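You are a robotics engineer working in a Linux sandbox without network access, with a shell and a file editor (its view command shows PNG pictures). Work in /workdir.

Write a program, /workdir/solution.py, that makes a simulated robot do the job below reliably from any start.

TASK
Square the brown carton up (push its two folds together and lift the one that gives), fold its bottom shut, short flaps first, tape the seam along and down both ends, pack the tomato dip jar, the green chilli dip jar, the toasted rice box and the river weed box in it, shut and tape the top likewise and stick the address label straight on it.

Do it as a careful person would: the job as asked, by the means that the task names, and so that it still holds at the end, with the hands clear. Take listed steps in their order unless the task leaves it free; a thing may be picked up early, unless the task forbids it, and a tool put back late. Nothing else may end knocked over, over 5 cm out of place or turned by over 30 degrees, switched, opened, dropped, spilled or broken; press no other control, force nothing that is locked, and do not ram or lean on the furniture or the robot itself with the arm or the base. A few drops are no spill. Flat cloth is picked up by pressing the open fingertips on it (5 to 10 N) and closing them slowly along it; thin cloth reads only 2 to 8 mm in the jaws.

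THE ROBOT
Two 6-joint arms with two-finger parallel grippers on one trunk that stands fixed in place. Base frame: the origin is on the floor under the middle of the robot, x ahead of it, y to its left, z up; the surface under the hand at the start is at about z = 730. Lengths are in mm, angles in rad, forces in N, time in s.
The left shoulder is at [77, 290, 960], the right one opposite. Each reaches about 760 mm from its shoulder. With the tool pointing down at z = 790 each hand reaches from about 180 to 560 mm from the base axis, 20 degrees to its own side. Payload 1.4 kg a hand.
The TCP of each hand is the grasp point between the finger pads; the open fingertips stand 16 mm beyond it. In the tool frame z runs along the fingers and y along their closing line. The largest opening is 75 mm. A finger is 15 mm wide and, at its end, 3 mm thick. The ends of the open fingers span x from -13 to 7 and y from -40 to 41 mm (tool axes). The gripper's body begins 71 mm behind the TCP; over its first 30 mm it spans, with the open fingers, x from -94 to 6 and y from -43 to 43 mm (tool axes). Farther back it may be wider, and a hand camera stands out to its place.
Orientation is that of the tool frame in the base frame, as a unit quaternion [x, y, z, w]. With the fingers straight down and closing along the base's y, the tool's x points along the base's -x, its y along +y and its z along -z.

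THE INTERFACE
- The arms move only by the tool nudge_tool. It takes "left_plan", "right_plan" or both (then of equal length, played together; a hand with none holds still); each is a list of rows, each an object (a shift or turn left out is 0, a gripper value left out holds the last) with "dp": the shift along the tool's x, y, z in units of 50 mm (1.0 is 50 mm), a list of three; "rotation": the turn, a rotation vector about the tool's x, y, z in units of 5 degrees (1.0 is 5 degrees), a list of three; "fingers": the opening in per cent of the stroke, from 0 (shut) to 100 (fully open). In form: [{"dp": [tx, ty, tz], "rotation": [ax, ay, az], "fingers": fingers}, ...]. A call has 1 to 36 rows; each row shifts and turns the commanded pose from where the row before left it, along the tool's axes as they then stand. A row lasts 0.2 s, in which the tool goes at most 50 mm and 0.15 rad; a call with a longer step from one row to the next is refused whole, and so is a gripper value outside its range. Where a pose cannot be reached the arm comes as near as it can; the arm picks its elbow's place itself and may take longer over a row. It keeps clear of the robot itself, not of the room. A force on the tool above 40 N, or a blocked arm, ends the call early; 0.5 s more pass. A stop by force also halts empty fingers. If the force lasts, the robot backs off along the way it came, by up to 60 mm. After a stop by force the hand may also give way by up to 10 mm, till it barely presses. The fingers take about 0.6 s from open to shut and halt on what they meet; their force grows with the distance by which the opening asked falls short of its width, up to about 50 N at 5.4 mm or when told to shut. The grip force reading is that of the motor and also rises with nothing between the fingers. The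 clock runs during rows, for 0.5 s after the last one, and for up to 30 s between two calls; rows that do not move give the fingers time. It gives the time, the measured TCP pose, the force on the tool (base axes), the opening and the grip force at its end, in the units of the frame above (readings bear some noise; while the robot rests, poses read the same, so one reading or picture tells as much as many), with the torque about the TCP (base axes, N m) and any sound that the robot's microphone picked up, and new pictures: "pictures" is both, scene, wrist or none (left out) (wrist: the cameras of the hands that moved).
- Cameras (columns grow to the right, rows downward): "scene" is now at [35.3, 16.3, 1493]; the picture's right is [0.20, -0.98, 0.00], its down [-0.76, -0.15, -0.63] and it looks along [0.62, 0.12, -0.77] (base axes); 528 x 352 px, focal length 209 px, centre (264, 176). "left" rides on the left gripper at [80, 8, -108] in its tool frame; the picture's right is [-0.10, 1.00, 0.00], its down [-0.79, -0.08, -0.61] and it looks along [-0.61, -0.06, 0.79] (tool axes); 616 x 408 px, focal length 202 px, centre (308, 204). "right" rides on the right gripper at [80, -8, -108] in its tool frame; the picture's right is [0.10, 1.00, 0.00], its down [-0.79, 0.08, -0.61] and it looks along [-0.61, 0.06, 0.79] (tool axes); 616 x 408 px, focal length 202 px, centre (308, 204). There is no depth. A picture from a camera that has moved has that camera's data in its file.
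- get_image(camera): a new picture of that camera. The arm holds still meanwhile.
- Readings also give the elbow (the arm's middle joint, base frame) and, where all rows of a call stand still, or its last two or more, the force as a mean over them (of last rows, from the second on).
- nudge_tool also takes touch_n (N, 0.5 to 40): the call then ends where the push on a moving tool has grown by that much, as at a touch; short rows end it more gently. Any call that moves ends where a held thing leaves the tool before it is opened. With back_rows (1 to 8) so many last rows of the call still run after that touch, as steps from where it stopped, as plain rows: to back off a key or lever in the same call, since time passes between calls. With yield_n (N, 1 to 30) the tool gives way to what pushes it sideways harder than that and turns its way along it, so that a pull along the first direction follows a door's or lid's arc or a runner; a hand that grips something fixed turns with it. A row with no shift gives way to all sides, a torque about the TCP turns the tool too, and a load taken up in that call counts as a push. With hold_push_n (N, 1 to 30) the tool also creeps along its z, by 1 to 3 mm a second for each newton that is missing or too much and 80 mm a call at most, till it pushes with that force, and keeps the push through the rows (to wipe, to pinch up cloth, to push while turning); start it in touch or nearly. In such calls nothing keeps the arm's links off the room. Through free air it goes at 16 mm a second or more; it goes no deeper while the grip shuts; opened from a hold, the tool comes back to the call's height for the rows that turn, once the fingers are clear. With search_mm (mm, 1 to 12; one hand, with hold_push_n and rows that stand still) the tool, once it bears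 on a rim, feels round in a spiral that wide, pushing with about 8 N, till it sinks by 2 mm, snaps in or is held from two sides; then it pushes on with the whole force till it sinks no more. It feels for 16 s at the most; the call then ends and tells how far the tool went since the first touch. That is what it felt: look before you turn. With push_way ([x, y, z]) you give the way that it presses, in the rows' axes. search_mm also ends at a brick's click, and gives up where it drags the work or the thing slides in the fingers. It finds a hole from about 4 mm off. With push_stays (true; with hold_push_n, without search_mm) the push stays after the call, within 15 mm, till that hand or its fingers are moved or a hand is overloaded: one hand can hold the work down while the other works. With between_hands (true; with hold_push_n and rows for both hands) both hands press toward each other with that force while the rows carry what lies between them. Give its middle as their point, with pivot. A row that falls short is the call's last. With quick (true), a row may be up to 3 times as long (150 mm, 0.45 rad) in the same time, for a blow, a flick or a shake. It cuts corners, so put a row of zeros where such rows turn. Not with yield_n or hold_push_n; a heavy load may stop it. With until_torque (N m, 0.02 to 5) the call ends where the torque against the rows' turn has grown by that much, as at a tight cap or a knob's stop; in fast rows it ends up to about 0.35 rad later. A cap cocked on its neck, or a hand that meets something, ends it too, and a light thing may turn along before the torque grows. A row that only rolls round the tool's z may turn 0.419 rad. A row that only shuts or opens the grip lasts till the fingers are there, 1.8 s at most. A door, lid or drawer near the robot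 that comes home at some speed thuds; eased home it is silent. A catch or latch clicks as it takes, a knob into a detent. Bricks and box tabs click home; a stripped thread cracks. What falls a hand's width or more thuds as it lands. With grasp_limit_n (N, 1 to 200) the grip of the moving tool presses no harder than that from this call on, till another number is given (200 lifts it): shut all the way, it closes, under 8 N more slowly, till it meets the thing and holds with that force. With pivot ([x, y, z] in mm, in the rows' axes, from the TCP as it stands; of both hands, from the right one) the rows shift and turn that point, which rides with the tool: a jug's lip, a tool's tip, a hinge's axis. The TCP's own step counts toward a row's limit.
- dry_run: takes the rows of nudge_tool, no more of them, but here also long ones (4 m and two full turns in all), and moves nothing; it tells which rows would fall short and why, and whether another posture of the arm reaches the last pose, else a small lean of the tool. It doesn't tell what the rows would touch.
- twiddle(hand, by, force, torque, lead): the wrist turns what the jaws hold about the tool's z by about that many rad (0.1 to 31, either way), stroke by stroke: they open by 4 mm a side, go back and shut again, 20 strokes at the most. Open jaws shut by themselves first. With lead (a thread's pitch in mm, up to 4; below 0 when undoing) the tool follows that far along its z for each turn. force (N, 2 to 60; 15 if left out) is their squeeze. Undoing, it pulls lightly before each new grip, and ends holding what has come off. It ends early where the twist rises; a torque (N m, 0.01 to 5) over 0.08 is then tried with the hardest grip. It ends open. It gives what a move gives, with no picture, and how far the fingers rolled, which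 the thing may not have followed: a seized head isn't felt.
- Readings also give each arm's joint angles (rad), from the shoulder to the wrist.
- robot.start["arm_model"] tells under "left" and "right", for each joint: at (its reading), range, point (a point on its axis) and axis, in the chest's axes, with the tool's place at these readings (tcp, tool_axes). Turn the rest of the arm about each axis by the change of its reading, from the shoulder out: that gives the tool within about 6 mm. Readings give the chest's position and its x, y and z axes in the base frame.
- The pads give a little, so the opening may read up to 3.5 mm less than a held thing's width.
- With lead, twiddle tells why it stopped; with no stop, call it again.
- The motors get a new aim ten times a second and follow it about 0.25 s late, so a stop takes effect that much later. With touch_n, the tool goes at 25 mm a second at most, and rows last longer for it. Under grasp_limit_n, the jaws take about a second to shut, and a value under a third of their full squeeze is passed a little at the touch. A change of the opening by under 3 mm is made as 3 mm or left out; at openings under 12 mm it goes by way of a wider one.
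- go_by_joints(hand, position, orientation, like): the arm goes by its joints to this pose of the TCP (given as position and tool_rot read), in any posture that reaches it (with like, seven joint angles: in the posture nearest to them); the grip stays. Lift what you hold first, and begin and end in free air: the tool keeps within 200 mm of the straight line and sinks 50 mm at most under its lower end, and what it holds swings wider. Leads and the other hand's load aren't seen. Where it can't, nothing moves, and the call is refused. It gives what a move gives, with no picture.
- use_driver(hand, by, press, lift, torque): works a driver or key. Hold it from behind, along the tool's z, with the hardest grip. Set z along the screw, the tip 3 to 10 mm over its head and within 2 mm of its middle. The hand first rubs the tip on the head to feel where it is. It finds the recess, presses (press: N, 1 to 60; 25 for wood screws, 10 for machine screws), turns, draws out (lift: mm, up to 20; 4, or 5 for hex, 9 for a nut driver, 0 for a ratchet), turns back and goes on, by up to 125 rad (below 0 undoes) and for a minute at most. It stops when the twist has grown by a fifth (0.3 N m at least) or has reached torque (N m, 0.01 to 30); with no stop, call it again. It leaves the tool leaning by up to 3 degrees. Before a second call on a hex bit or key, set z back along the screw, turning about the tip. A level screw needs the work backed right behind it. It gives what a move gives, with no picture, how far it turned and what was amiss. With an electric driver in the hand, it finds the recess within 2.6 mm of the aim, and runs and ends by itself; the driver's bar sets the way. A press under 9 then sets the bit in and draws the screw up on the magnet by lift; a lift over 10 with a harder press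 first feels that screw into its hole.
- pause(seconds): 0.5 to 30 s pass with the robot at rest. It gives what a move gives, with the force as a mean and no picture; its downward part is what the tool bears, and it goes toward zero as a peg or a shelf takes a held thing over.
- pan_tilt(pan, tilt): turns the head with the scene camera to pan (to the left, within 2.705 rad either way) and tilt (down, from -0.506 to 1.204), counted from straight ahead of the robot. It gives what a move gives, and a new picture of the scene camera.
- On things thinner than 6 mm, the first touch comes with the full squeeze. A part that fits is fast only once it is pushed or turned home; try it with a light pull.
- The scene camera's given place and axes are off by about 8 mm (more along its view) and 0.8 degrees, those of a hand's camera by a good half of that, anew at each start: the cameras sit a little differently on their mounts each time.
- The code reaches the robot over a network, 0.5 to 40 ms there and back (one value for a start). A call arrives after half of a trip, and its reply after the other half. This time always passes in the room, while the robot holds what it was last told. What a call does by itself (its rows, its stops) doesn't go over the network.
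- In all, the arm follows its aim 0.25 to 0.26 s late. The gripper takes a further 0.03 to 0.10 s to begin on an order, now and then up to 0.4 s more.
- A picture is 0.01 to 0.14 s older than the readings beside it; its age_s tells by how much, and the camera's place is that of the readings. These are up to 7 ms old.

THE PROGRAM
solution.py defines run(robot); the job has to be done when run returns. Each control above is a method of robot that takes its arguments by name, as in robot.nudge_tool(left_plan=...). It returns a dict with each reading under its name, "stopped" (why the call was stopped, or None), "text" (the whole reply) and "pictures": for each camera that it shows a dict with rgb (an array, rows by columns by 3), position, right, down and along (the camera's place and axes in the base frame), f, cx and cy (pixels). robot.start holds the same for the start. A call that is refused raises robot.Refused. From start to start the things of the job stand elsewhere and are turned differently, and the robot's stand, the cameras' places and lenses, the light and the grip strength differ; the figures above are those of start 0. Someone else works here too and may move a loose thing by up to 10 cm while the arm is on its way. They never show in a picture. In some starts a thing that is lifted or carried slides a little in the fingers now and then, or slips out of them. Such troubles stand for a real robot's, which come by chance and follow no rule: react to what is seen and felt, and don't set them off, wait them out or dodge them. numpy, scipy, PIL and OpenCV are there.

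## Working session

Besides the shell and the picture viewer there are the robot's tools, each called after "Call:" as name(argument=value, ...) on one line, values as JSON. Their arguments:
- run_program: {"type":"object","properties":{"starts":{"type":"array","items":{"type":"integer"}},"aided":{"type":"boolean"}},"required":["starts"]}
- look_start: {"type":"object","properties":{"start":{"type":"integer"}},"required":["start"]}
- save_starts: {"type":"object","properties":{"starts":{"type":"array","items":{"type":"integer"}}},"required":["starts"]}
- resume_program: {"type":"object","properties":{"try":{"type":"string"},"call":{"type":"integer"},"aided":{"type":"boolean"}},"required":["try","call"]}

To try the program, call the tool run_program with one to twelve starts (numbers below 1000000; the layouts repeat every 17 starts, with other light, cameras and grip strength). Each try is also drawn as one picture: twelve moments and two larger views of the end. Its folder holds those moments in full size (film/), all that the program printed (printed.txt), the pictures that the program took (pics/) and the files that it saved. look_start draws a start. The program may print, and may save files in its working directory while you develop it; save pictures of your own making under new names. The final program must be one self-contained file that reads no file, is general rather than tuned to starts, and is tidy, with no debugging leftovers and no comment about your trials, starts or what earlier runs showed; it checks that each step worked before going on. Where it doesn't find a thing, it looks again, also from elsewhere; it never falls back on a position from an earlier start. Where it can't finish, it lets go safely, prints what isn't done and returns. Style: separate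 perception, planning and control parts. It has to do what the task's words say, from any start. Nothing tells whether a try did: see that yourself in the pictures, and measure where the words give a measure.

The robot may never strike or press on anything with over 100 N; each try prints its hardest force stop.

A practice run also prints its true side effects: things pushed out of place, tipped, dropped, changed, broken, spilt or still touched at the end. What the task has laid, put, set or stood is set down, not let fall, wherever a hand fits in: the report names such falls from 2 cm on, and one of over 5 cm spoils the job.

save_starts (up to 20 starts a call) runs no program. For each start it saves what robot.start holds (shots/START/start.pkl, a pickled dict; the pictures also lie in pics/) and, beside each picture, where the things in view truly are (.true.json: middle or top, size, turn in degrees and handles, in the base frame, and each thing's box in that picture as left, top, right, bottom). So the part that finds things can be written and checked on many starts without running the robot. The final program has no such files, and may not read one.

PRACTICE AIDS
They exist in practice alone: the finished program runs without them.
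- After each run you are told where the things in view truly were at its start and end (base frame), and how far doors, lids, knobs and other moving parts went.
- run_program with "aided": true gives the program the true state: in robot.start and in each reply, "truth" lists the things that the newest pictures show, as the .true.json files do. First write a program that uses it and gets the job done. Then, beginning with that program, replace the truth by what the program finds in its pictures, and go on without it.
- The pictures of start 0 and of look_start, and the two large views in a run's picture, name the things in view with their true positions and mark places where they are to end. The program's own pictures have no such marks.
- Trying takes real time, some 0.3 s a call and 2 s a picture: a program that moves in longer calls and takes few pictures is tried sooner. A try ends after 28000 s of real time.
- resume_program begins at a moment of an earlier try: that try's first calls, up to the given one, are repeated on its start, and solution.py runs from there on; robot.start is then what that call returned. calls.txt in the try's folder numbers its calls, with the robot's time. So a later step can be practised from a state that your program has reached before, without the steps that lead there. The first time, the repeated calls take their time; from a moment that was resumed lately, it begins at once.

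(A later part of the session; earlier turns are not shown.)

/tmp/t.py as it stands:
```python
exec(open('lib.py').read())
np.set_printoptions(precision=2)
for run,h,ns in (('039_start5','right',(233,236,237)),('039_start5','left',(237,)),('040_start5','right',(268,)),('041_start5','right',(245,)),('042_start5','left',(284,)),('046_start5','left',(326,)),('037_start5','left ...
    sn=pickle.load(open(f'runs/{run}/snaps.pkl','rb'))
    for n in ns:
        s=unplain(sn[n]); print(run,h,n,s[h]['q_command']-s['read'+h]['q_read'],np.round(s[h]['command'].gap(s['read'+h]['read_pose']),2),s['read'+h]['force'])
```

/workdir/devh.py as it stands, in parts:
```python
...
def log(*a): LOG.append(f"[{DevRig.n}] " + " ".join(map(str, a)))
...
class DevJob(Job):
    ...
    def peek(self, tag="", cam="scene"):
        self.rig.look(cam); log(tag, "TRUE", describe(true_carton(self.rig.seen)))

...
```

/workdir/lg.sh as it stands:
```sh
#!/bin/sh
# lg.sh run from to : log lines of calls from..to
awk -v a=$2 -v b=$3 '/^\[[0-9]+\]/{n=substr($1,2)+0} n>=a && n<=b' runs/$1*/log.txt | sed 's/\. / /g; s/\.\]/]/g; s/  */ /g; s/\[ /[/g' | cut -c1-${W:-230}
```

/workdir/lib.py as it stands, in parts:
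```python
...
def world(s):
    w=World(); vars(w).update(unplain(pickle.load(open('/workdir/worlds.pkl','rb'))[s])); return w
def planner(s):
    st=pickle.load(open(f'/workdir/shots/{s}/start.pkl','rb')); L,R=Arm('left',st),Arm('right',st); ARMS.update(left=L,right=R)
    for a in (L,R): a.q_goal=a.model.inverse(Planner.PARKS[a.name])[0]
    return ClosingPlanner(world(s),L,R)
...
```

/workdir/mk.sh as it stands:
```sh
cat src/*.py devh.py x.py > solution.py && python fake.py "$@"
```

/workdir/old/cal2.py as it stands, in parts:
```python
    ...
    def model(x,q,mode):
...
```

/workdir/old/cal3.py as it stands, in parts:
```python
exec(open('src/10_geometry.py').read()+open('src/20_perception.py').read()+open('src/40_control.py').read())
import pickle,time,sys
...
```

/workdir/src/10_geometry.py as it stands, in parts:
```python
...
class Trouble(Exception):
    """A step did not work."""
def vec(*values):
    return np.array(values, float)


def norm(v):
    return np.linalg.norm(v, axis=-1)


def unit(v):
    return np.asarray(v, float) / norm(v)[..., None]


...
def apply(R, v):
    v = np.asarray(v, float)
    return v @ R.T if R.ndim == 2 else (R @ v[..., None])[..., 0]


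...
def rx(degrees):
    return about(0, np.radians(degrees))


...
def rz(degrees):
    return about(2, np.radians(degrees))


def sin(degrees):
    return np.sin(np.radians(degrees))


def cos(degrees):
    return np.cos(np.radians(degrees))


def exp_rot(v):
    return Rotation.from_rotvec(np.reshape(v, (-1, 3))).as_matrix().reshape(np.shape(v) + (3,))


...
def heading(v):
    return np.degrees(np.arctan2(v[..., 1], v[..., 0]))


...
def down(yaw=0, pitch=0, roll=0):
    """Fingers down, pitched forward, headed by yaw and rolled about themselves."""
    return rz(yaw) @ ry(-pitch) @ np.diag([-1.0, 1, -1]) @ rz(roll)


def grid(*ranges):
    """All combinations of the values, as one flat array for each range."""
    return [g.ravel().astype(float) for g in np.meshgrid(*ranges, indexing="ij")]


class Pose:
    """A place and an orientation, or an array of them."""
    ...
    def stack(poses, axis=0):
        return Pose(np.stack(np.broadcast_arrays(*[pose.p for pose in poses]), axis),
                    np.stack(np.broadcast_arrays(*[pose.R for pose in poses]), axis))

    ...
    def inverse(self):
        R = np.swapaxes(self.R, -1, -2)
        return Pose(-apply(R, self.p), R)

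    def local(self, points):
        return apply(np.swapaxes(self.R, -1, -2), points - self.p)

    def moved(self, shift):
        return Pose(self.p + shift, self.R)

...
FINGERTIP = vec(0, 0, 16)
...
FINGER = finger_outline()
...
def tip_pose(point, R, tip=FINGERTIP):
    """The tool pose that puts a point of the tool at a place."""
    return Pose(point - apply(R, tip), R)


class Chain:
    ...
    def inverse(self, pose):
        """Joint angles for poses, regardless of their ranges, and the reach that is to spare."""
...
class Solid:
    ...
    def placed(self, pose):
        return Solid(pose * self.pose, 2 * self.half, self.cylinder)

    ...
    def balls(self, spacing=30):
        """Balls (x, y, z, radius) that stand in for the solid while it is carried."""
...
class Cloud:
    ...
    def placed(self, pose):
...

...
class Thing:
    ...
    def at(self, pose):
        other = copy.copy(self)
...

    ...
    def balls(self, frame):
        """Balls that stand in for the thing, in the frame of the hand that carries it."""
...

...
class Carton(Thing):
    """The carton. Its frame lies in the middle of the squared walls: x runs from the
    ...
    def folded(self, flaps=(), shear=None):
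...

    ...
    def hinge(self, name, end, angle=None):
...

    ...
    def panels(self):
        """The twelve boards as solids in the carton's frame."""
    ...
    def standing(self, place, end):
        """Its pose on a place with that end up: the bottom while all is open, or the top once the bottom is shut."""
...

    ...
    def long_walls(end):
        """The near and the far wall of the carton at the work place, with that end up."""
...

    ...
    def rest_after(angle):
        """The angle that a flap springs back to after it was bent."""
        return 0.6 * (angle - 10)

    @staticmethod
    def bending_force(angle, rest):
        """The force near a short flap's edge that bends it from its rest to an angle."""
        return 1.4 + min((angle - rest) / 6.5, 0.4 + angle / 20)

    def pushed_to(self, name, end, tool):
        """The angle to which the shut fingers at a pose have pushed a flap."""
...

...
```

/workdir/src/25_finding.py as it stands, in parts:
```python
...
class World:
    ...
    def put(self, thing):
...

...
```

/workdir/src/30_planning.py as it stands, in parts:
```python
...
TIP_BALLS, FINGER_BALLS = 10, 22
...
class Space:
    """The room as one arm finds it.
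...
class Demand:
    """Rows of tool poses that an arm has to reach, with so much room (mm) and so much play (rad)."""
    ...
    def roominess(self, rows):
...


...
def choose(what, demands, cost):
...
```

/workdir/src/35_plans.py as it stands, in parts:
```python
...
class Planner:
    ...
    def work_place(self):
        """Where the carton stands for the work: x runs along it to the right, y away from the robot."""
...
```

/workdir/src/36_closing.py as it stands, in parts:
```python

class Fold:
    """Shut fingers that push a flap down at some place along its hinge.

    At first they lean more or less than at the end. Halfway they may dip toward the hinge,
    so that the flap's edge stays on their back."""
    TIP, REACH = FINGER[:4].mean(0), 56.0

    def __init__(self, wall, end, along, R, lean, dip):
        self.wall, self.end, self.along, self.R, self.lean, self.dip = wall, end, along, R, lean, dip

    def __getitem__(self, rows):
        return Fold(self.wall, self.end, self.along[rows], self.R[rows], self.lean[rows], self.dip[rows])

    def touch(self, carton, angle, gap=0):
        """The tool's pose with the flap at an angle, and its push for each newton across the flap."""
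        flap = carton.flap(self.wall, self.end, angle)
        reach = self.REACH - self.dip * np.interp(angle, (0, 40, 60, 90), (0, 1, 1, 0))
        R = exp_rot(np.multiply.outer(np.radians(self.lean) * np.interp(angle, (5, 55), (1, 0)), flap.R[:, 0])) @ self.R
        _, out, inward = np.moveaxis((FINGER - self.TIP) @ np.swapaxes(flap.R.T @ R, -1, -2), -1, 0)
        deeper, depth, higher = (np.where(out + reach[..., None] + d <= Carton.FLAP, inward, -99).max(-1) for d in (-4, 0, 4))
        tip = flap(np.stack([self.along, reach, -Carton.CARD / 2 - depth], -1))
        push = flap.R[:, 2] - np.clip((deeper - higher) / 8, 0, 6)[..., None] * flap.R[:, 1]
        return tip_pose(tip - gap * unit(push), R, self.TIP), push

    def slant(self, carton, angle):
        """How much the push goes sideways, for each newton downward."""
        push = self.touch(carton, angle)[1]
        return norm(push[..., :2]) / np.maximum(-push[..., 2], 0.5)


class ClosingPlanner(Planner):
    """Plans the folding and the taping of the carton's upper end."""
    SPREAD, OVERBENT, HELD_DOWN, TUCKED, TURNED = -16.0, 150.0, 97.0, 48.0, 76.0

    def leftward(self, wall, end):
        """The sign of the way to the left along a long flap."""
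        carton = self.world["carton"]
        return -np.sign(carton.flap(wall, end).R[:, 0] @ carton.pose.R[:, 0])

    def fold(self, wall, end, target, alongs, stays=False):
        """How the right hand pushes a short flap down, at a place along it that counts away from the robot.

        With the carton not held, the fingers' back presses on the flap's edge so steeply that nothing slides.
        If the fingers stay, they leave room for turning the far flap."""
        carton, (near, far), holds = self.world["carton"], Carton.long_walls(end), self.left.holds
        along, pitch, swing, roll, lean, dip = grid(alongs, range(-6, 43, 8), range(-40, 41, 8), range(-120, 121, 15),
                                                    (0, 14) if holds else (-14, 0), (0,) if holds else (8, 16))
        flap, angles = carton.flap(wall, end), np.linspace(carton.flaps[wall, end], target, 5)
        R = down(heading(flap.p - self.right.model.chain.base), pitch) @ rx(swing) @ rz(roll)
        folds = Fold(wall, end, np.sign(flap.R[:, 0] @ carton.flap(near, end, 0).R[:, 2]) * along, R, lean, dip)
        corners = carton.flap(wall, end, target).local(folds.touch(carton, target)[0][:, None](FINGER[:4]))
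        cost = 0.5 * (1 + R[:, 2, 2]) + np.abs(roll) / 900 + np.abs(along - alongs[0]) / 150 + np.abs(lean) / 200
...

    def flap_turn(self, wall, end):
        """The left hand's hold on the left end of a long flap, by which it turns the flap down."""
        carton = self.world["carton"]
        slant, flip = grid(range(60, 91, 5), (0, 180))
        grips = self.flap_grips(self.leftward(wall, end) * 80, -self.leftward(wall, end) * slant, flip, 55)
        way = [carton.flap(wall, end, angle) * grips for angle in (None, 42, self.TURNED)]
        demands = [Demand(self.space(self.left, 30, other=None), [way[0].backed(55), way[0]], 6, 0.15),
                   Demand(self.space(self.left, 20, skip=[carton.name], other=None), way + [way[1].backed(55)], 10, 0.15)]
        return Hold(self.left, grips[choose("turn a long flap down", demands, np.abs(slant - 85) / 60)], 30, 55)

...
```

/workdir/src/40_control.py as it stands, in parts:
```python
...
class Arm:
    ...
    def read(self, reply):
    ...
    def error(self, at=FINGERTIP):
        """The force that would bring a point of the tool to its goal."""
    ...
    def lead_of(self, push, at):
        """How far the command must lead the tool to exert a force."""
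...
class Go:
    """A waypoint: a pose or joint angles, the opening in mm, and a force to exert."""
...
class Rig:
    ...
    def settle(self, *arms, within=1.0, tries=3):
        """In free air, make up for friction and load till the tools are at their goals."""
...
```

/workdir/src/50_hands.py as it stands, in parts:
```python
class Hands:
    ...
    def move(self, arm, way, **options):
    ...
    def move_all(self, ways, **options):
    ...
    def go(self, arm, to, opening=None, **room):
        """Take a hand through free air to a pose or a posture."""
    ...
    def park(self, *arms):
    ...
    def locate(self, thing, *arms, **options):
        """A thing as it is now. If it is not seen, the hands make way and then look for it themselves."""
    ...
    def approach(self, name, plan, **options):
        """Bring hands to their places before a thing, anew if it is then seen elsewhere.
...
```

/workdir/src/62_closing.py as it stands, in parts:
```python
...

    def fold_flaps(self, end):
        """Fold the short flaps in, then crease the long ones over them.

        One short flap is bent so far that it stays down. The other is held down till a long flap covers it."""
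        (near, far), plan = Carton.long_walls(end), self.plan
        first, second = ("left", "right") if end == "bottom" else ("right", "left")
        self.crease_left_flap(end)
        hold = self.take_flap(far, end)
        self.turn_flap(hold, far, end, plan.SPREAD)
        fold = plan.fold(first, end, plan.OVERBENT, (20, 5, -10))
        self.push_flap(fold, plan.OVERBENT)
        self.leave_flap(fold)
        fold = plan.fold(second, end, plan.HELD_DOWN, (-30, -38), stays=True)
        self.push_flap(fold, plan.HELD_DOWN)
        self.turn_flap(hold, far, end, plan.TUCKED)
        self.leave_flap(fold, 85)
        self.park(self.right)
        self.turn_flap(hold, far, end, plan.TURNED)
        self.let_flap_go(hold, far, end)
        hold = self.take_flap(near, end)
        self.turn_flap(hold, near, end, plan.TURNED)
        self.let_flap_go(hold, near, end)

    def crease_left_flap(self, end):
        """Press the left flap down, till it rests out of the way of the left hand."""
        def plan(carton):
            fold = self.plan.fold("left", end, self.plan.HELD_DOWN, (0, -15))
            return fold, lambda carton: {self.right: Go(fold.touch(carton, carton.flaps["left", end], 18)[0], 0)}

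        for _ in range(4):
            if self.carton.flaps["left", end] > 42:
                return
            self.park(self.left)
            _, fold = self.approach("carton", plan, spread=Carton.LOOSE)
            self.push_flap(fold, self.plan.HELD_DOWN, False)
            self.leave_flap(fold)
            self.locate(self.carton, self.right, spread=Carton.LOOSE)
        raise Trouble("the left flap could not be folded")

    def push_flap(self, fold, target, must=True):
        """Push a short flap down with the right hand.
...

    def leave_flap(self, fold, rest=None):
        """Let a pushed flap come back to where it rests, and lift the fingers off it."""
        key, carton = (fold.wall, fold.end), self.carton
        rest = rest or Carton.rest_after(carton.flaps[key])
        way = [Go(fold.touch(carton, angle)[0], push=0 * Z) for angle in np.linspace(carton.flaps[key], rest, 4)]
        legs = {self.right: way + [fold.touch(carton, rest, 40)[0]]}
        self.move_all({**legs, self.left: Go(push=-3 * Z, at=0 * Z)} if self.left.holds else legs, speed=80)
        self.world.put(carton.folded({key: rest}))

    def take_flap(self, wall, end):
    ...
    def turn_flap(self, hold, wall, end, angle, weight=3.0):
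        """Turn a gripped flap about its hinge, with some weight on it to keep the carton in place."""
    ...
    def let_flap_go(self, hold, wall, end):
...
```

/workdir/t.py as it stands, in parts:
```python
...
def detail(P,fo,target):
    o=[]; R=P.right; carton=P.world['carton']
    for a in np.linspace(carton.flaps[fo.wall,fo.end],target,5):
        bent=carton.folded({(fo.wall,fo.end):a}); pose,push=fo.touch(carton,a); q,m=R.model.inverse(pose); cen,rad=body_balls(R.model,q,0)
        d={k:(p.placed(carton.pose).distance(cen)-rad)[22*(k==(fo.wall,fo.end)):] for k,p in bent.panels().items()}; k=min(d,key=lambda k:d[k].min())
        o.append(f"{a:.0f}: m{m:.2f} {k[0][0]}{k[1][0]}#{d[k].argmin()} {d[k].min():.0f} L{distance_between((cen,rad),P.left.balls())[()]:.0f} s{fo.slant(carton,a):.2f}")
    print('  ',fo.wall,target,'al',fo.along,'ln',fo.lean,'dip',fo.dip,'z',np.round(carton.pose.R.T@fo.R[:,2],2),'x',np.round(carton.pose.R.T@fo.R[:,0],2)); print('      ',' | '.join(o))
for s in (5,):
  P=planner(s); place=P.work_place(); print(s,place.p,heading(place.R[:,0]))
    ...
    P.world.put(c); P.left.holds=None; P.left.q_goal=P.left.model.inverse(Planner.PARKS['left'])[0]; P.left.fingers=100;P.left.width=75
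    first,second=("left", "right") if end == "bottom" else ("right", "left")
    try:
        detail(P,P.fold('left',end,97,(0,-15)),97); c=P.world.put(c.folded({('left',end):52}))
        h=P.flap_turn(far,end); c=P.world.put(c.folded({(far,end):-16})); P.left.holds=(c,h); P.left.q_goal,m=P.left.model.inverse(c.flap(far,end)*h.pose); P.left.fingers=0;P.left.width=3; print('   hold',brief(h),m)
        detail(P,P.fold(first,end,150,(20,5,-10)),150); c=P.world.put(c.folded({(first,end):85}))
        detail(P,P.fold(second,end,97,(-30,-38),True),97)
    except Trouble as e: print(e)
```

```bash
cd /workdir
python - <<'E'
s=open('src/36_closing.py').read()
a=s.index('class Fold'); b=s.index('class ClosingPlanner')
s=s[:a]+'''class Fold:
    """Shut fingers that push a flap down at some place along its hinge. At first they lean more or less.

    They push with their tips, or ride on the flap's edge with a point of their back."""
    TIP, BACK = FINGER[:4].mean(0), vec(-26, 0, -4)

    def __init__(self, wall, end, along, R, lean, rides):
        self.wall, self.end, self.along, self.R, self.lean, self.rides = wall, end, along, R, lean, rides

    def __getitem__(self, rows):
        return Fold(self.wall, self.end, self.along[rows], self.R[rows], self.lean[rows], self.rides)

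    def touch(self, carton, angle, gap=0):
        """The tool's pose with the flap at an angle, and its push for each newton across the flap."""
        flap = carton.flap(self.wall, self.end, angle)
        R = exp_rot(np.multiply.outer(np.radians(self.lean) * np.interp(angle, (5, 55), (1, 0)), flap.R[:, 0])) @ self.R
        _, out, inward = np.moveaxis((FINGER - self.TIP) @ np.swapaxes(flap.R.T @ R, -1, -2), -1, 0)
        reach = np.interp(angle, (90, 135), (56, 67)) + 0 * self.along
        if self.rides:
            reach = Carton.FLAP - apply(R, self.BACK - self.TIP) @ flap.R[:, 1]
        deeper, depth, higher = (np.where(out + reach[..., None] + d <= Carton.FLAP, inward, -99).max(-1) for d in (-3, 0, 3))
        tip = flap(np.stack([self.along, reach, -Carton.CARD / 2 - depth], -1))
        push = flap.R[:, 2] - np.clip((deeper - higher) / 6, 0, 6)[..., None] * (angle < 80) * flap.R[:, 1]
        return tip_pose(tip - gap * unit(push), R, self.TIP), push


'''+s[b:]
a=s.index('    def fold(self'); b=s.index('    def flap_turn')
s=s[:a]+'''    def fold(self, wall, end, target, alongs, rides=False, stays=False):
        """How the right hand pushes a short flap down, at a place along it that counts away from the robot.

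        Fingers that ride lie so flat that they press the carton to the table.
        Fingers that stay leave room for turning the near flap."""
        carton, near = self.world["carton"], Carton.long_walls(end)[0]
        along, pitch, swing, roll, lean = grid(alongs, range(-6, 43, 6), range(-36, 37, 6), range(-120, 121, 15),
                                               (0,) if rides else (0, 14))
        flap, angles = carton.flap(wall, end, 0), np.linspace(carton.flaps[wall, end], target, 5)
        R = down(heading(flap.p - self.right.model.chain.base), pitch) @ rx(swing) @ rz(roll)
        folds = Fold(wall, end, np.sign(flap.R[:, 0] @ carton.flap(near, end, 0).R[:, 2]) * along, R, lean, rides)
        corners = carton.flap(wall, end, target).local(folds.touch(carton, target)[0][:, None](FINGER[:4]))
        cost = 0.5 * (1 + R[:, 2, 2]) + np.abs(roll) / 900 + np.abs(along - alongs[0]) / 150 + lean / 200
        cost -= 0.3 * (corners[..., 2].max(1) + Carton.CARD / 2)
        if rides:
            cost += 2 * norm(apply(R, unit(vec(-1, 0, 1))) - (sin(18) * flap.R[:, 2] - cos(18) * Z))
        else:
            cost += 0.2 * unit(folds.touch(carton, angles[1])[1])[:, 2]
        folds, cost, demands = folds[cost < 1.5], cost[cost < 1.5], []
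        for angle in angles:
            bent = carton.folded({(wall, end): angle})
            space = self.space(self.right, 0, skip=[carton.name], free_balls=FINGER_BALLS)
            space.near = [bent.panels()[wall, end].placed(carton.pose)]
            space.solids += [panel.placed(carton.pose) for key, panel in bent.panels().items() if key != (wall, end)]
            demands.append(Demand(space, [folds.touch(carton, angle)[0]], 10, 0.2))
        for angle in (20, self.TUCKED) * stays:
            turned = carton.folded({(near, end): angle})
            space = Space(self.right.model, 0, [turned.panels()[near, end].placed(carton.pose)],
                          other=self.left.balls([turned.flap(near, end) * self.left.holds[1].pose]))
            demands.append(Demand(space, [folds.touch(carton, target)[0]], 10, 0.2))
        return folds[choose(f"fold the {wall} flap", demands, cost)]

'''+s[b:]
open('src/36_closing.py','w').write(s)
s=open('t.py').read()
s=s.replace(" s{fo.slant(carton,a):.2f}"," v{-unit(push)[2]:.2f}").replace("'dip',fo.dip,","").replace("(0,-15))","(0,-15),True)").replace("far,end","near,end").replace('first,second=("left", "right") if end == "bottom" else ("right", "left")','first,second="right","left"').replace("(20,5,-10)","(-20,-5,10)").replace("(-30,-38),True)","(30,38,22),stays=True)").replace("for s in (5,)","for s in (5,0)")
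open('t.py','w').write(s)
E
python t.py
```

```text
5 [ 490. -160.  730.] -52.0
   left 97 al 0.0 ln 0.0 z [0.  1.  0.1] x [ 1.  -0.  -0.1]
       0: m0.23 lb#3 38 L376 v0.00 | 24: m0.19 lb#3 53 L387 v0.41 | 48: m0.25 fb#25 52 L403 v0.75 | 73: m0.36 fb#41 21 L415 v0.69 | 97: m0.35 fb#41 14 L416 v0.99
   hold Hold(left <[80. 55.  0.] x[   9. -100.    0.] z[-100.   -9.    0.]> 30) 0.4105502010934785
   right 150 al 20.0 ln 14.0 z [-0.1  1.   0.2] x [ 0.8  0.2 -0.5]
       0: m0.25 rb#2 35 L127 v0.74 | 38: m0.20 rb#3 45 L115 v0.61 | 75: m0.31 fb#41 36 L90 v0.97 | 112: m0.45 fb#48 21 L71 v0.92 | 150: m0.55 fb#41 10 L75 v0.50
   left 97 al 30.0 ln 0.0 z [ 0.1  1.  -0. ] x [-0.8  0.1  0.6]
       52: m0.07 bb#18 34 L76 v0.79 | 63: m0.11 bb#25 33 L77 v0.89 | 74: m0.12 bb#25 29 L72 v0.96 | 86: m0.12 bb#41 24 L67 v1.00 | 97: m0.13 bb#41 18 L63 v0.99
   left 97 al 0.0 ln 0.0 z [ 0. -1. -0.] x [ 1.  -0.   0.1]
       0: m0.34 lt#7 39 L371 v0.04 | 24: m0.30 lt#7 54 L383 v0.41 | 48: m0.33 ft#26 52 L401 v0.75 | 73: m0.37 ft#30 23 L416 v0.64 | 97: m0.37 ft#30 14 L419 v0.99
   hold Hold(left <[80. 55.  0.] x[ 17. -98.   0.] z[-98. -17.   0.]> 30) 0.467909897371829
   right 150 al 20.0 ln 0.0 z [-0.  -1.  -0.1] x [ 0.8 -0.1  0.5]
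       0: m0.29 rt#3 38 L144 v0.62 | 38: m0.43 rt#3 46 L110 v0.61 | 75: m0.58 bt#41 36 L79 v0.97 | 112: m0.62 bt#48 12 L59 v0.92 | 150: m0.59 bt#41 10 L64 v0.50
   left 97 al 30.0 ln 0.0 z [-0.6 -0.8 -0.2] x [ 0.8 -0.6  0. ]
       52: m0.20 ft#21 35 L71 v0.79 | 63: m0.18 ft#29 31 L76 v0.89 | 74: m0.17 ft#39 27 L77 v0.96 | 86: m0.16 ft#39 19 L76 v1.00 | 97: m0.15 ft#39 13 L75 v0.99
0 [ 460. -160.  730.] -52.0
   left 97 al 0.0 ln 0.0 z [0.  1.  0.1] x [ 0.9  0.  -0.3]
       0: m0.26 lb#3 39 L355 v0.05 | 24: m0.23 lb#3 54 L384 v0.41 | 48: m0.29 lb#3 53 L400 v0.75 | 73: m0.45 fb#41 25 L410 v0.60 | 97: m0.56 fb#48 10 L412 v0.99
   hold Hold(left <[80. 55.  0.] x[ 26. -97.   0.] z[-97. -26.   0.]> 30) 0.4662512345743002
   right 150 al 20.0 ln 14.0 z [-0.   1.   0.1] x [ 0.8  0.1 -0.5]
       0: m0.35 rb#2 31 L120 v0.84 | 38: m0.29 rb#3 45 L107 v0.61 | 75: m0.38 fb#41 41 L87 v0.97 | 112: m0.52 lb#22 14 L69 v0.92 | 150: m0.61 fb#41 15 L73 v0.50
   left 97 al 38.0 ln 0.0 z [-0.6  0.8  0.2] x [0.8 0.6 0.1]
       52: m0.16 bb#21 35 L67 v0.79 | 63: m0.13 bb#29 34 L70 v0.89 | 74: m0.12 bb#29 32 L71 v0.96 | 86: m0.11 bb#39 25 L69 v1.00 | 97: m0.10 bb#39 20 L68 v0.99
   left 97 al -15.0 ln 0.0 z [-0.  -1.   0.1] x [1.  0.  0.1]
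       0: m0.28 lt#7 37 L367 v0.05 | 24: m0.24 lt#7 53 L379 v0.41 | 48: m0.28 lt#7 54 L396 v0.75 | 73: m0.36 ft#30 27 L410 v0.64 | 97: m0.35 rt#48 13 L412 v0.99
   hold Hold(left <[80. 55.  0.] x[ 26. -97.   0.] z[-97. -26.   0.]> 30) 0.4462419982171948
   right 150 al 20.0 ln 0.0 z [ 0. -1. -0.] x [ 0.8 -0.   0.5]
       0: m0.20 rt#6 38 L123 v0.68 | 38: m0.32 rt#6 47 L113 v0.61 | 75: m0.47 ft#26 36 L86 v0.97 | 112: m0.59 lt#22 12 L68 v0.92 | 150: m0.63 lt#32 15 L75 v0.50
   left 97 al 30.0 ln 0.0 z [-0.  -1.   0.1] x [-0.8 -0.1 -0.6]
       52: m0.12 ft#18 25 L83 v0.79 | 63: m0.14 ft#25 21 L84 v0.89 | 74: m0.15 ft#25 15 L85 v0.96 | 86: m0.16 ft#41 11 L81 v1.00 | 97: m0.16 ft#41 2 L77 v0.99
```

```bash
cd /workdir && grep -n "P.fold" t.py | cut -c1-200; grep -n -A3 "def _trace" devh.py | head -3
```

```text
18:        detail(P,P.fold('left',end,97,(0,-15),True),97); c=P.world.put(c.folded({('left',end):52}))
20:        detail(P,P.fold(first,end,150,(-20,-5,10)),150); c=P.world.put(c.folded({(first,end):85}))
21:        detail(P,P.fold(second,end,97,(30,38,22),stays=True),97)
119:def _trace(cls, *names):
120-    for name in names:
121-        def wrapped(self, *a, _f=getattr(cls, name), _n=name, **k):
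```

```bash
cd /workdir && cat > t2.py <<'E'
from lib import *
P=planner(5); place=P.work_place(); end='bottom'
c=Carton(Pose(),86); c=c.at(c.standing(place,end)); P.world.put(c)
old=choose
def choose(what,demands,cost):
    o=np.argsort(cost)[:5]; print(len(cost),cost[o]); 
    for d in demands: print(d.suppleness[o], d.roominess(o))
    r=old(what,demands,cost); print(r,cost[r]); return r
import lib; lib.choose=choose
print(P.fold('left',end,97,(0,-15),True).R)
E
python t2.py; sed -n '/def fold(self/,/folds, cost, demands/p' src/36_closing.py | tail -9
```

```text
2522 [-7.  -6.9 -6.7 -6.6 -6.5]
[-0.7 -0.4  0.3  0.5  1. ] [1.5 1.5 1.7 1.7 1.5]
[-1.6 -1.1 -0.4 -0.2  0.5] [3.2 3.1 3.2 2.6 3.1]
[-2.3 -1.5 -0.8 -0.6  0.1] [1.3 1.3 1.3 1.3 1.3]
[-2.  -1.3 -0.6 -0.4  0.3] [-1.8 -1.8 -1.8 -1.8 -1.8]
[-0.8 -0.4  0.2  0.3  0.2] [-0.8 -0.8 -0.8 -0.8 -0.8]
425 -3.1184431523093155
[[ 0.5 -0.9  0.1]
 [-0.9 -0.5  0.1]
 [-0.  -0.1 -1. ]]
        folds = Fold(wall, end, np.sign(flap.R[:, 0] @ carton.flap(near, end, 0).R[:, 2]) * along, R, lean, rides)
        corners = carton.flap(wall, end, target).local(folds.touch(carton, target)[0][:, None](FINGER[:4]))
        cost = 0.5 * (1 + R[:, 2, 2]) + np.abs(roll) / 900 + np.abs(along - alongs[0]) / 150 + lean / 200
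        cost -= 0.3 * (corners[..., 2].max(1) + Carton.CARD / 2)
        if rides:
            cost += 2 * norm(apply(R, unit(vec(-1, 0, 1))) - (sin(18) * flap.R[:, 2] - cos(18) * Z))
        else:
            cost += 0.2 * unit(folds.touch(carton, angles[1])[1])[:, 2]
        folds, cost, demands = folds[cost < 1.5], cost[cost < 1.5], []
```

```bash
cd /workdir && python - <<'E'
s=open('src/36_closing.py').read()
s=s.replace("reach = Carton.FLAP - apply(R, self.BACK - self.TIP) @ flap.R[:, 1]","reach = Carton.FLAP - np.maximum(6, apply(R, self.BACK - self.TIP) @ flap.R[:, 1])")
s=s.replace('carton, near = self.world["carton"], Carton.long_walls(end)[0]\n','carton, (near, far) = self.world["carton"], Carton.long_walls(end)\n')
s=s.replace('''            turned = carton.folded({(near, end): angle})
            space = Space(self.right.model, 0, [turned.panels()[near, end].placed(carton.pose)],
                          other=self.left.balls([turned.flap(near, end) * self.left.holds[1].pose]))''','''            turned = carton.folded({(far, end): angle})
            space = Space(self.right.model, 0, [turned.panels()[far, end].placed(carton.pose)],
                          other=self.left.balls([turned.flap(far, end) * self.left.holds[1].pose]))''').replace("room for turning the near flap","room for turning the far flap")
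open('src/36_closing.py','w').write(s)

s=open('src/62_closing.py').read()
a=s.index('    def fold_flaps'); b=s.index('    def leave_flap')
s=s[:a]+'''    def fold_flaps(self, end):
        """Fold the short flaps in, then crease the long ones over them.

        The right flap is bent so far that it stays down. The left one is held down till a long flap covers it."""
        (near, far), plan = Carton.long_walls(end), self.plan
        self.crease_left_flap(end)
        hold = self.take_flap(near, end)
        self.turn_flap(hold, near, end, plan.SPREAD)
        self.leave_flap(self.push_flap(plan.fold("right", end, plan.OVERBENT, (-20, -5, 10)), plan.OVERBENT))
        self.let_flap_go(hold, near, end)
        hold = self.take_flap(far, end)
        fold = self.push_flap(plan.fold("left", end, plan.HELD_DOWN, (-30, -38), stays=True), plan.HELD_DOWN)
        self.turn_flap(hold, far, end, plan.TUCKED)
        self.leave_flap(fold, 85)
        self.park(self.right)
        self.turn_flap(hold, far, end, plan.TURNED)
        self.let_flap_go(hold, far, end)
        hold = self.take_flap(near, end)
        self.turn_flap(hold, near, end, plan.TURNED)
        self.let_flap_go(hold, near, end)

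    def crease_left_flap(self, end):
        """Ride the left flap down, with a weight that keeps the carton still, so that it rests out of the left hand's way."""
        key, target = ("left", end), self.plan.HELD_DOWN

        def plan(carton):
            fold = self.plan.fold(*key, target, (0, -15), rides=True)
            return fold, lambda carton: {self.right: Go(fold.touch(carton, carton.flaps[key], 18)[0], 0)}

        for _ in range(4):
            if self.carton.flaps[key] > 42:
                return
            carton, fold = self.approach("carton", plan, spread=Carton.LOOSE)
            first, push = fold.touch(carton, carton.flaps[key])[0], 1.2 * carton.flap(*key, 0).R[:, 2] - 7.5 * Z
            self.move(self.right, [first, Go(push=push, at=Fold.BACK)], speed=60)
            self.move(self.right, [Go(fold.touch(carton, angle)[0], push=push, at=Fold.BACK)
                                   for angle in np.linspace(carton.flaps[key], target, 8)[1:]], speed=50)
            self.world.put(carton.folded({key: carton.pushed_to(*key, self.right.pose)}))
            self.leave_flap(fold)
            self.locate(self.carton, self.right, spread=Carton.LOOSE)
        raise Trouble("the left flap could not be folded")

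    def push_flap(self, fold, target):
        """Push a short flap down with the right hand, while the left one holds the carton and bears that push."""
        key, start, holder = (fold.wall, fold.end), self.carton, self.left
        angle, held, extra = start.flaps[key], holder.pose.p, 0.0
        self.go(self.right, fold.touch(start, angle, 18)[0], 0)
        self.rig.settle(self.right)
        self.move(self.right, fold.touch(start, angle)[0], speed=60)
        for _ in range(16):
            goal = min(angle + 18, target + 5)
            pose, way = fold.touch(self.carton, goal)
            push = unit(way) * np.clip(norm(way) * (Carton.bending_force(goal, start.flaps[key]) + extra), 0, 15)
            self.move_all({self.right: Go(pose, push=push),
                           holder: Go(push=-push * (1, 1, 0) - 3 * Z, at=holder.goal.local(pose.p) / 2)}, speed=70)
            carton = start.at(start.pose.moved((holder.pose.p - held) * (1, 1, 0)))
            angle = carton.pushed_to(*key, self.right.pose)
            self.world.put(carton.folded({key: angle}))
            extra += 0.6 * np.radians(goal - angle) * 60 / self.right.lead_of(unit(way), FINGERTIP)
            if angle > target - 1.5:
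                return fold
        raise Trouble(f"the {fold.wall} flap did not go down")

'''+s[b:]
open('src/62_closing.py','w').write(s)
s=open('src/10_geometry.py').read()
s=s.replace('''        return 0.6 * (angle - 10)
''','''        return 0.6 * np.sign(angle) * max(0, abs(angle) - 10)
''').replace("0.4 + angle / 20)","0.4 + angle / 18)")
open('src/10_geometry.py','w').write(s)
s=open('t.py').read()
s=s.replace('''        detail(P,P.fold(second,end,97,(30,38,22),stays=True),97)''','''        c=P.world.put(c.folded({(near,end):-4})); h=P.flap_turn(far,end); P.left.holds=(c,h); P.left.q_goal,m=P.left.model.inverse(c.flap(far,end)*h.pose)
        detail(P,P.fold(second,end,97,(-30,-38),stays=True),97)''').replace("in (5,0)","in (5,)")
open('t.py','w').write(s)
E
python t.py | grep -v hold; ./mk.sh 5
```

```text
5 [ 490. -160.  730.] -52.0
   left 97 al 0.0 ln 0.0 z [-0.4  0.9  0.1] x [-0.9 -0.4  0.1]
       0: m0.19 lb#6 34 L406 v0.93 | 24: m0.16 fb#30 31 L436 v0.93 | 48: m0.17 fb#30 16 L452 v0.92 | 73: m0.21 fb#30 8 L460 v0.96 | 97: m0.28 fb#30 7 L464 v0.99
   right 150 al 20.0 ln 14.0 z [-0.1  1.   0.2] x [ 0.8  0.2 -0.5]
       0: m0.25 rb#2 35 L127 v0.74 | 38: m0.20 rb#3 45 L115 v0.61 | 75: m0.31 fb#41 36 L90 v0.97 | 112: m0.45 fb#48 21 L71 v0.92 | 150: m0.55 fb#41 10 L75 v0.50
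   left 97 al -30.0 ln 0.0 z [-0.2  1.   0.2] x [-0.1  0.2 -1. ]
       52: m0.37 fb#21 28 L40 v0.79 | 63: m0.39 fb#29 25 L44 v0.89 | 74: m0.42 fb#29 21 L44 v0.96 | 86: m0.46 fb#39 17 L42 v1.00 | 97: m0.50 fb#39 11 L38 v0.99
   left 97 al 0.0 ln 0.0 z [-0.4 -0.9 -0.1] x [-0.9  0.4 -0.1]
       0: m0.47 lt#6 33 L405 v0.92 | 24: m0.43 bt#30 30 L436 v0.92 | 48: m0.42 bt#30 18 L455 v0.91 | 73: m0.45 bt#30 13 L464 v0.96 | 97: m0.50 bt#30 14 L471 v0.99
   right 150 al 20.0 ln 0.0 z [-0.  -1.  -0.1] x [ 0.8 -0.1  0.5]
       0: m0.29 rt#3 38 L144 v0.62 | 38: m0.43 rt#3 46 L110 v0.61 | 75: m0.58 bt#41 36 L79 v0.97 | 112: m0.62 bt#48 12 L59 v0.92 | 150: m0.59 bt#41 10 L64 v0.50
   left 97 al -30.0 ln 0.0 z [-0.2 -0.9 -0.3] x [-0.1 -0.3  0.9]
       52: m0.79 bt#29 28 L36 v0.79 | 63: m0.81 bt#29 24 L40 v0.89 | 74: m0.83 bt#29 21 L44 v0.96 | 86: m0.87 bt#39 15 L48 v1.00 | 97: m0.86 bt#39 10 L48 v0.99
5 2s ok calls 288
```

Call:
resume_program(try="076_start5", call=191, aided=true)

```text
start 5: the program ran to its end; ended at 266 s after 68 calls; force stops 0; side effects: carton right bottom is still touched; carton front bottom is still touched; picture: runs/083_start5/film.png
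truly, at the start (base frame, mm): brown carton middle [442.0, -131.0, 732.0], turned -83.0 degrees; tomato dip jar middle [474.0, 133.0, 763.0], turned -75.0 degrees; brown carton inside top [400.0, -136.0, 808.0], turned -83.0 degrees; green chilli dip jar middle [381.0, 132.0, 763.0], turned -157.0 degrees; toasted rice box middle [627.0, 25.0, 750.0], turned 73.0 degrees; river weed box middle [582.0, 121.0, 747.0], turned -123.0 degrees; address label middle [736.0, 132.0, 805.0], turned -97.0 degrees; brown carton left bottom flap middle [356.0, -112.0, 738.0], turned to 0.0 degrees (shut 90.0, open 0.0); brown carton front bottom flap middle [356.0, -142.0, 732.0], turned to 0.0 degrees (shut 90.0, open 0.0); brown carton left wall middle [438.0, -101.0, 738.0], turned to 2.0 degrees (shut 90.0, open 0.0); brown carton back bottom flap middle [376.0, -291.0, 741.0], turned to 0.0 degrees (shut 90.0, open 0.0); black die middle [516.0, 440.0, 742.0], turned -90.0 degrees; brass die middle [516.0, 360.0, 742.0], turned -90.0 degrees; brown carton back wall middle [461.0, -280.0, 741.0], turned to 178.0 degrees (shut 90.0, open 0.0); brown carton left top flap middle [520.0, -91.0, 738.0], turned to 0.0 degrees (shut 90.0, open 0.0); brown carton front top flap middle [528.0, -120.0, 732.0], turned to 0.0 degrees (shut 90.0, open 0.0)
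truly, at the end (base frame, mm): brown carton middle [474.0, -255.0, 854.0], turned -52.0 degrees; tomato dip jar middle [464.0, 170.0, 763.0], turned -75.0 degrees; brown carton inside top [534.0, -208.0, 896.0], turned -52.0 degrees; toasted rice box middle [627.0, 25.0, 750.0], turned 73.0 degrees; river weed box middle [582.0, 121.0, 747.0], turned -123.0 degrees; address label middle [736.0, 132.0, 805.0], turned -97.0 degrees; brown carton right bottom flap middle [557.0, -260.0, 927.0], turned to 40.4 degrees (shut 90.0, open 0.0); brown carton right wall middle [578.0, -272.0, 854.0], turned to 112.6 degrees (shut 90.0, open 0.0); brown carton front bottom flap middle [465.0, -262.0, 938.0], turned to -16.7 degrees (shut 90.0, open 0.0); brown carton left bottom flap middle [463.0, -114.0, 931.0], turned to 30.4 degrees (shut 90.0, open 0.0); brown carton back bottom flap middle [556.0, -118.0, 940.0], turned to -11.0 degrees (shut 90.0, open 0.0); brown carton left wall middle [446.0, -105.0, 854.0], turned to 112.6 degrees (shut 90.0, open 0.0); brown carton back wall middle [550.0, -122.0, 854.0], turned to 67.4 degrees (shut 90.0, open 0.0); brown carton right top flap middle [578.0, -272.0, 771.0], turned to -0.2 degrees (shut 90.0, open 0.0); brown carton front top flap middle [476.0, -253.0, 768.0], turned to 4.3 degrees (shut 90.0, open 0.0); brown carton left top flap middle [446.0, -105.0, 771.0], turned to 0.0 degrees (shut 90.0, open 0.0)
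truly, parts that move: brown carton left bottom flap turns from 90 (shut) to 0 (open) degrees: 0 at the start, 0 to 63.8 on the way, 30.4 at the end; brown carton front bottom flap turns from 90 (shut) to 0 (open) degrees: 0 at the start, -16.7 to 0 on the way, -16.7 at the end; brown carton left wall turns from 90 (shut) to 0 (open) degrees: 2 at the start, 2 to 114.1 on the way, 112.6 at the end; brown carton back bottom flap turns from 90 (shut) to 0 (open) degrees: 0 at the start, -12.2 to 0 on the way, -11 at the end; brown carton back wall turns from 90 (shut) to 0 (open) degrees: 178 at the start, 65.9 to 178 on the way, 67.4 at the end; brown carton left top flap turns from 90 (shut) to 0 (open) degrees: 0 at the start, 0 to 0 on the way, 0 at the end; brown carton front top flap turns from 90 (shut) to 0 (open) degrees: 0 at the start, -0.5 to 5.6 on the way, 4.3 at the end; brown carton right bottom flap turns from 90 (shut) to 0 (open) degrees: -0 at the start, -0 to 40.4 on the way, 40.4 at the end
[259] !! Trouble('the right flap did not go down') fold_flaps:2337 push_flap:2390
calls 259
```

```bash
cd /workdir && W=190 ./lg.sh 083 199 240 | grep -v '^ \|Trace'
```

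```text
[199] R [413 -53 961] lag[-2 1 1] p[1 -1 -8] F[0 0 9] w0.0
[200] TRUE carton [496 -159 854] yaw -51 Y[0 -0 -100] sh 85 Bb=-8
[201] R [448 -116 905] lag[8 -5 -9] p[1 -1 -8] F[-1 3 8] w0.0
[202] TRUE carton [519 -196 854] yaw -52 Y[0 0 -100] sh 86 Bb=-8 Lb=64
[203] R [437 -89 971] lag[-1 -0 5] w0.0
[205] find ['right'] carton [524 -204 853] yaw -53 Y[-2 1 -100] sh 87 Ft=3 Bb=-10 Lb=47 | moved [30 -44 -0] | TRUE carton [528 -203 854] yaw -52 Y[-0 -0 -100] sh 87 Bb=-8 Lb=31
[205] plan flap_turn 0.0s Hold(left <[80 55 0] x[9 -100 0] z[-100 -9 0]> 30)
[206] R [133 -568 986] lag[-1 3 -1] w0.0
[208] L [392 -159 964] lag[-2 0 -2] w29.6
[210] find ['left'] carton [523 -204 854] yaw -52 Y[-2 1 -100] sh 87 Rt=-4 Bb=-10 Lb=33 | moved [-1 1 1] | TRUE carton [528 -203 854] yaw -52 Y[0 0 -100] sh 87 Bb=-8 Lb=31
[211] L [391 -159 960] lag[-2 -1 3] w29.6
[212] L [389 -160 962] lag[1 0 1] w29.6
[213] L [390 -161 964] lag[-0 1 -1] w29.6
[214] L [389 -160 963] lag[0 -0 -0] w29.6
[215] L [421 -202 962] lag[2 -1 -5] w29.6
[216] L [421 -202 962] lag[2 -1 -5] w2.4
[217] L [404 -217 962] lag[9 6 -7] p[-0 -0 -3] F[-1 1 4] w2.4
[218] TRUE carton [527 -217 864] yaw -54 Y[12 8 -99] sh 86 Fb=-6 Bb=-8 Lb=31
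[218] plan fold 0.5s Fold(right 20.0 z[10 11 -99] x[28 -96 -7])
[219] R [601 -343 970] lag[1 -1 -2] w0.0
[220] TRUE carton [527 -218 864] yaw -54 Y[12 8 -99] sh 86 Fb=-6 Bb=-8 Lb=31
[222] R [603 -343 968] lag[-0 -1 -0] w0.0
[223] TRUE carton [527 -217 864] yaw -54 Y[11 8 -99] sh 86 Fb=-6 Bb=-8 Lb=31
[224] R [603 -343 967] lag[-1 -0 0] w0.0
[225] TRUE carton [527 -217 864] yaw -54 Y[11 8 -99] sh 86 Fb=-6 Bb=-8 Lb=31
[226] R [604 -341 967] lag[-7 5 -14] w0.0
[227] TRUE carton [527 -218 863] yaw -54 Y[10 7 -99] sh 86 Fb=-7 Bb=-8 Lb=31
[228] L [406 -216 962] lag[7 5 -7] p[1 -2 -3] F[-1 3 4] w2.4 R [579 -303 960] lag[-3 -4 -4] p[-1 2 -2] F[3 -2 6] w0.0
[229] TRUE carton [528 -217 859] yaw -54 Y[7 5 -100] sh 108 Fb=-9 Rb=10 Bb=-8 Lb=31
[230] L [408 -215 963] lag[5 4 -8] p[2 -3 -3] F[-2 2 4] w2.4 R [564 -288 952] lag[1 2 -3] p[-2 3 -2] F[-3 -3 4] w0.0
[231] TRUE carton [530 -214 858] yaw -53 Y[5 3 -100] sh 114 Fb=-11 Rb=18 Bb=-12 Lb=31
[232] L [409 -214 963] lag[4 3 -8] p[2 -3 -3] F[0 1 4] w2.4 R [554 -274 942] lag[4 1 -4] p[-2 3 -4] F[-2 -2 5] w0.0
[233] TRUE carton [532 -211 856] yaw -53 Y[3 2 -100] sh 114 Fb=-12 Ft=4 Rb=31 Bb=-12 Lb=31
[234] L [411 -212 962] lag[2 1 -7] p[1 -2 -3] F[-2 3 3] w2.4 R [561 -266 934] lag[-7 3 -10] p[-1 2 -5] F[-1 -2 7] w0.0
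[235] TRUE carton [534 -209 854] yaw -52 Y[0 0 -100] sh 113 Fb=-15 Ft=6 Rb=36 Bb=-11 Lb=31
[236] L [411 -212 963] lag[2 1 -8] p[1 -2 -3] F[-2 2 4] w2.4 R [564 -265 933] lag[-11 7 -17] p[-1 2 -7] F[2 -4 10] w0.0
[237] TRUE carton [534 -209 854] yaw -52 Y[0 0 -100] sh 113 Fb=-15 Ft=5 Rb=37 Bb=-11 Lb=31
[238] L [411 -212 963] lag[2 1 -8] p[2 -2 -3] F[-1 2 4] w2.4 R [564 -264 932] lag[-11 6 -16] p[-2 2 -9] F[0 -4 11] w0.0
[239] TRUE carton [534 -209 854] yaw -52 Y[0 0 -100] sh 113 Fb=-15 Ft=5 Rb=37 Bb=-11 Lb=31
[240] L [411 -212 963] lag[2 1 -8] p[2 -2 -3] F[-2 2 3] w2.4 R [565 -264 932] lag[-13 6 -17] p[-2 2 -10] F[3 -3 13] w0.0
```

```bash
cd /workdir && cp x.py x_fold.py && cat > x.py <<'E'
RESUME=('076_start*','upend')
def main(j):
    L,R=j.left,j.right
    R.trim=np.zeros(6); j.move(R,Go())
    key=('left','bottom')
    def plan(carton):
        fold = j.plan.fold(*key, 97, (0, -15), rides=True)
        return fold, lambda carton: {R: Go(fold.touch(carton, 0, 18)[0], 0)}
    c,fold=j.approach("carton", plan, spread=Carton.LOOSE)
    push=-7.5*Z
    j.move(R,[fold.touch(c,0)[0],Go(push=push,at=Fold.BACK)],speed=60); j.peek()
    for a in (4,8,12,16,22,28,36,44,54,66,80,97):
        j.move(R,Go(fold.touch(c,a)[0],push=push,at=Fold.BACK),speed=12); log(a,'force',(R.push+R.error(Fold.BACK))@c.pose.R); j.peek()
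E
./mk.sh 5
```

```text
5 0s ok calls 220
```

Call:
resume_program(try="076_start5", call=191, aided=true)

```text
start 5: the program ran to its end; ended at 235 s after 32 calls; force stops 0; side effects: carton left bottom is still touched; picture: runs/084_start5/film.png
truly, at the start (base frame, mm): brown carton middle [442.0, -131.0, 732.0], turned -83.0 degrees; tomato dip jar middle [474.0, 133.0, 763.0], turned -75.0 degrees; brown carton inside top [400.0, -136.0, 808.0], turned -83.0 degrees; green chilli dip jar middle [381.0, 132.0, 763.0], turned -157.0 degrees; toasted rice box middle [627.0, 25.0, 750.0], turned 73.0 degrees; river weed box middle [582.0, 121.0, 747.0], turned -123.0 degrees; address label middle [736.0, 132.0, 805.0], turned -97.0 degrees; brown carton left bottom flap middle [356.0, -112.0, 738.0], turned to 0.0 degrees (shut 90.0, open 0.0); brown carton front bottom flap middle [356.0, -142.0, 732.0], turned to 0.0 degrees (shut 90.0, open 0.0); brown carton left wall middle [438.0, -101.0, 738.0], turned to 2.0 degrees (shut 90.0, open 0.0); brown carton back bottom flap middle [376.0, -291.0, 741.0], turned to 0.0 degrees (shut 90.0, open 0.0); black die middle [516.0, 440.0, 742.0], turned -90.0 degrees; brass die middle [516.0, 360.0, 742.0], turned -90.0 degrees; brown carton back wall middle [461.0, -280.0, 741.0], turned to 178.0 degrees (shut 90.0, open 0.0); brown carton left top flap middle [520.0, -91.0, 738.0], turned to 0.0 degrees (shut 90.0, open 0.0); brown carton front top flap middle [528.0, -120.0, 732.0], turned to 0.0 degrees (shut 90.0, open 0.0)
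truly, at the end (base frame, mm): brown carton middle [450.0, -230.0, 854.0], turned -52.0 degrees; tomato dip jar middle [464.0, 170.0, 763.0], turned -75.0 degrees; green chilli dip jar middle [381.0, 132.0, 763.0], turned -157.0 degrees; toasted rice box middle [627.0, 25.0, 750.0], turned 73.0 degrees; river weed box middle [582.0, 121.0, 747.0], turned -123.0 degrees; address label middle [736.0, 132.0, 805.0], turned -97.0 degrees; brown carton left bottom flap middle [466.0, -130.0, 915.0], turned to 63.5 degrees (shut 90.0, open 0.0); brown carton left wall middle [447.0, -102.0, 854.0], turned to 86.4 degrees (shut 90.0, open 0.0); brown carton front bottom flap middle [449.0, -230.0, 940.0], turned to -1.7 degrees (shut 90.0, open 0.0); brown carton back bottom flap middle [580.0, -138.0, 940.0], turned to -7.9 degrees (shut 90.0, open 0.0); brown carton back wall middle [576.0, -142.0, 854.0], turned to 93.6 degrees (shut 90.0, open 0.0); brown carton left top flap middle [447.0, -102.0, 771.0], turned to 0.0 degrees (shut 90.0, open 0.0); brown carton front top flap middle [450.0, -230.0, 768.0], turned to 0.2 degrees (shut 90.0, open 0.0); brown carton back top flap middle [576.0, -142.0, 768.0], turned to 0.2 degrees (shut 90.0, open 0.0); brown carton right bottom flap middle [579.0, -270.0, 936.0], turned to -0.0 degrees (shut 90.0, open 0.0); brown carton right wall middle [580.0, -269.0, 854.0], turned to 86.4 degrees (shut 90.0, open 0.0)
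truly, parts that move: brown carton left bottom flap turns from 90 (shut) to 0 (open) degrees: 0 at the start, 0 to 63.5 on the way, 63.5 at the end; brown carton front bottom flap turns from 90 (shut) to 0 (open) degrees: 0 at the start, -2.1 to 0 on the way, -1.7 at the end; brown carton left wall turns from 90 (shut) to 0 (open) degrees: 2 at the start, 2 to 86.4 on the way, 86.4 at the end; brown carton back bottom flap turns from 90 (shut) to 0 (open) degrees: 0 at the start, -7.9 to 0 on the way, -7.9 at the end; brown carton back wall turns from 90 (shut) to 0 (open) degrees: 178 at the start, 93.6 to 178 on the way, 93.6 at the end; brown carton left top flap turns from 90 (shut) to 0 (open) degrees: 0 at the start, 0 to 0 on the way, 0 at the end; brown carton front top flap turns from 90 (shut) to 0 (open) degrees: 0 at the start, -0.2 to 0.3 on the way, 0.2 at the end; brown carton right bottom flap turns from 90 (shut) to 0 (open) degrees: -0 at the start, -0 to -0 on the way, -0 at the end
calls 223
```

```bash
cd /workdir && W=190 ./lg.sh 084 199 240 | grep -v '^ \|Trace' | paste - - - | sed 's/TRUE carton//; s/w0.0//; s/yaw.*sh/sh/' | cut -c1-200
```

```text
[199]  [496 -159 854] sh 85 Bb=-8	[200] R [414 -57 962] lag[2 -1 1] p[-0 -0 -8] F[-2 0 6] 	[200] 4 force [0.4 7.2 0.1]
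[201]  [496 -159 854] sh 85 Bb=-8	[202] R [416 -61 962] lag[3 -1 0] p[-0 -0 -8] F[0 0 4] 	[202] 8 force [0.6 7.3 0.1]
[203]  [496 -159 854] sh 85 Bb=-8 Lb=5	[204] R [418 -64 961] lag[4 -2 -0] p[-0 -0 -8] F[-1 1 5] 	[204] 12 force [0.8 7.2 0.2]
[205]  [496 -159 854] sh 85 Bb=-8 Lb=8	[206] R [420 -67 961] lag[5 -3 -1] p[-0 -0 -8] F[-0 0 6] 	[206] 16 force [1.1 7.4 0.1]
[207]  [496 -159 854] sh 85 Bb=-8 Lb=11	[208] R [422 -71 960] lag[6 -6 -2] p[-0 -0 -8] F[-4 0 7] 	[208] 22 force [1.5 7.6 -0 ]
[209]  [496 -159 854] sh 85 Bb=-8 Lb=15	[210] R [427 -78 958] lag[5 -4 -3] p[-0 -0 -8] F[-0 1 8] 	[210] 28 force [1.2 7.8 0.2]
[211]  [496 -159 854] sh 85 Bb=-8 Lb=21	[212] R [434 -90 950] lag[3 -0 -0] p[-0 -0 -8] F[-1 -1 6] 	[212] 36 force [0.4 7.5 0.3]
[213]  [496 -159 854] sh 85 Bb=-8 Lb=33	[214] R [442 -101 937] lag[-0 4 5] p[-0 -0 -8] F[-2 -1 5] 	[214] 44 force [-0.4 6.2 0.2]
[215]  [496 -159 854] sh 85 Bb=-8 Lb=48	[216] R [446 -108 926] lag[1 4 8] p[-0 -0 -8] F[-0 0 4] 	[216] 54 force [-0.1 5.3 0.1]
[217]  [497 -162 854] sh 86 Bb=-8 Lb=57	[218] R [445 -109 917] lag[5 -0 9] p[-0 -0 -8] F[-1 1 4] 	[218] 66 force [1 4.8 0 ]
[219]  [503 -171 854] sh 86 Bb=-8 Lb=59	[220] R [443 -112 910] lag[10 -3 4] p[-0 -0 -8] F[-0 2 6] 	[220] 80 force [1.8 5.9 0.4]
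[221]  [510 -182 854] sh 86 Bb=-8 Lb=61	[222] R [444 -111 911] lag[12 -9 -13] p[-0 -0 -8] F[-0 -0 11] 	[222] 97 force [2.1 10.4 1 ]
[223]  [510 -182 854] sh 86 Bb=-8 Lb=64		
```

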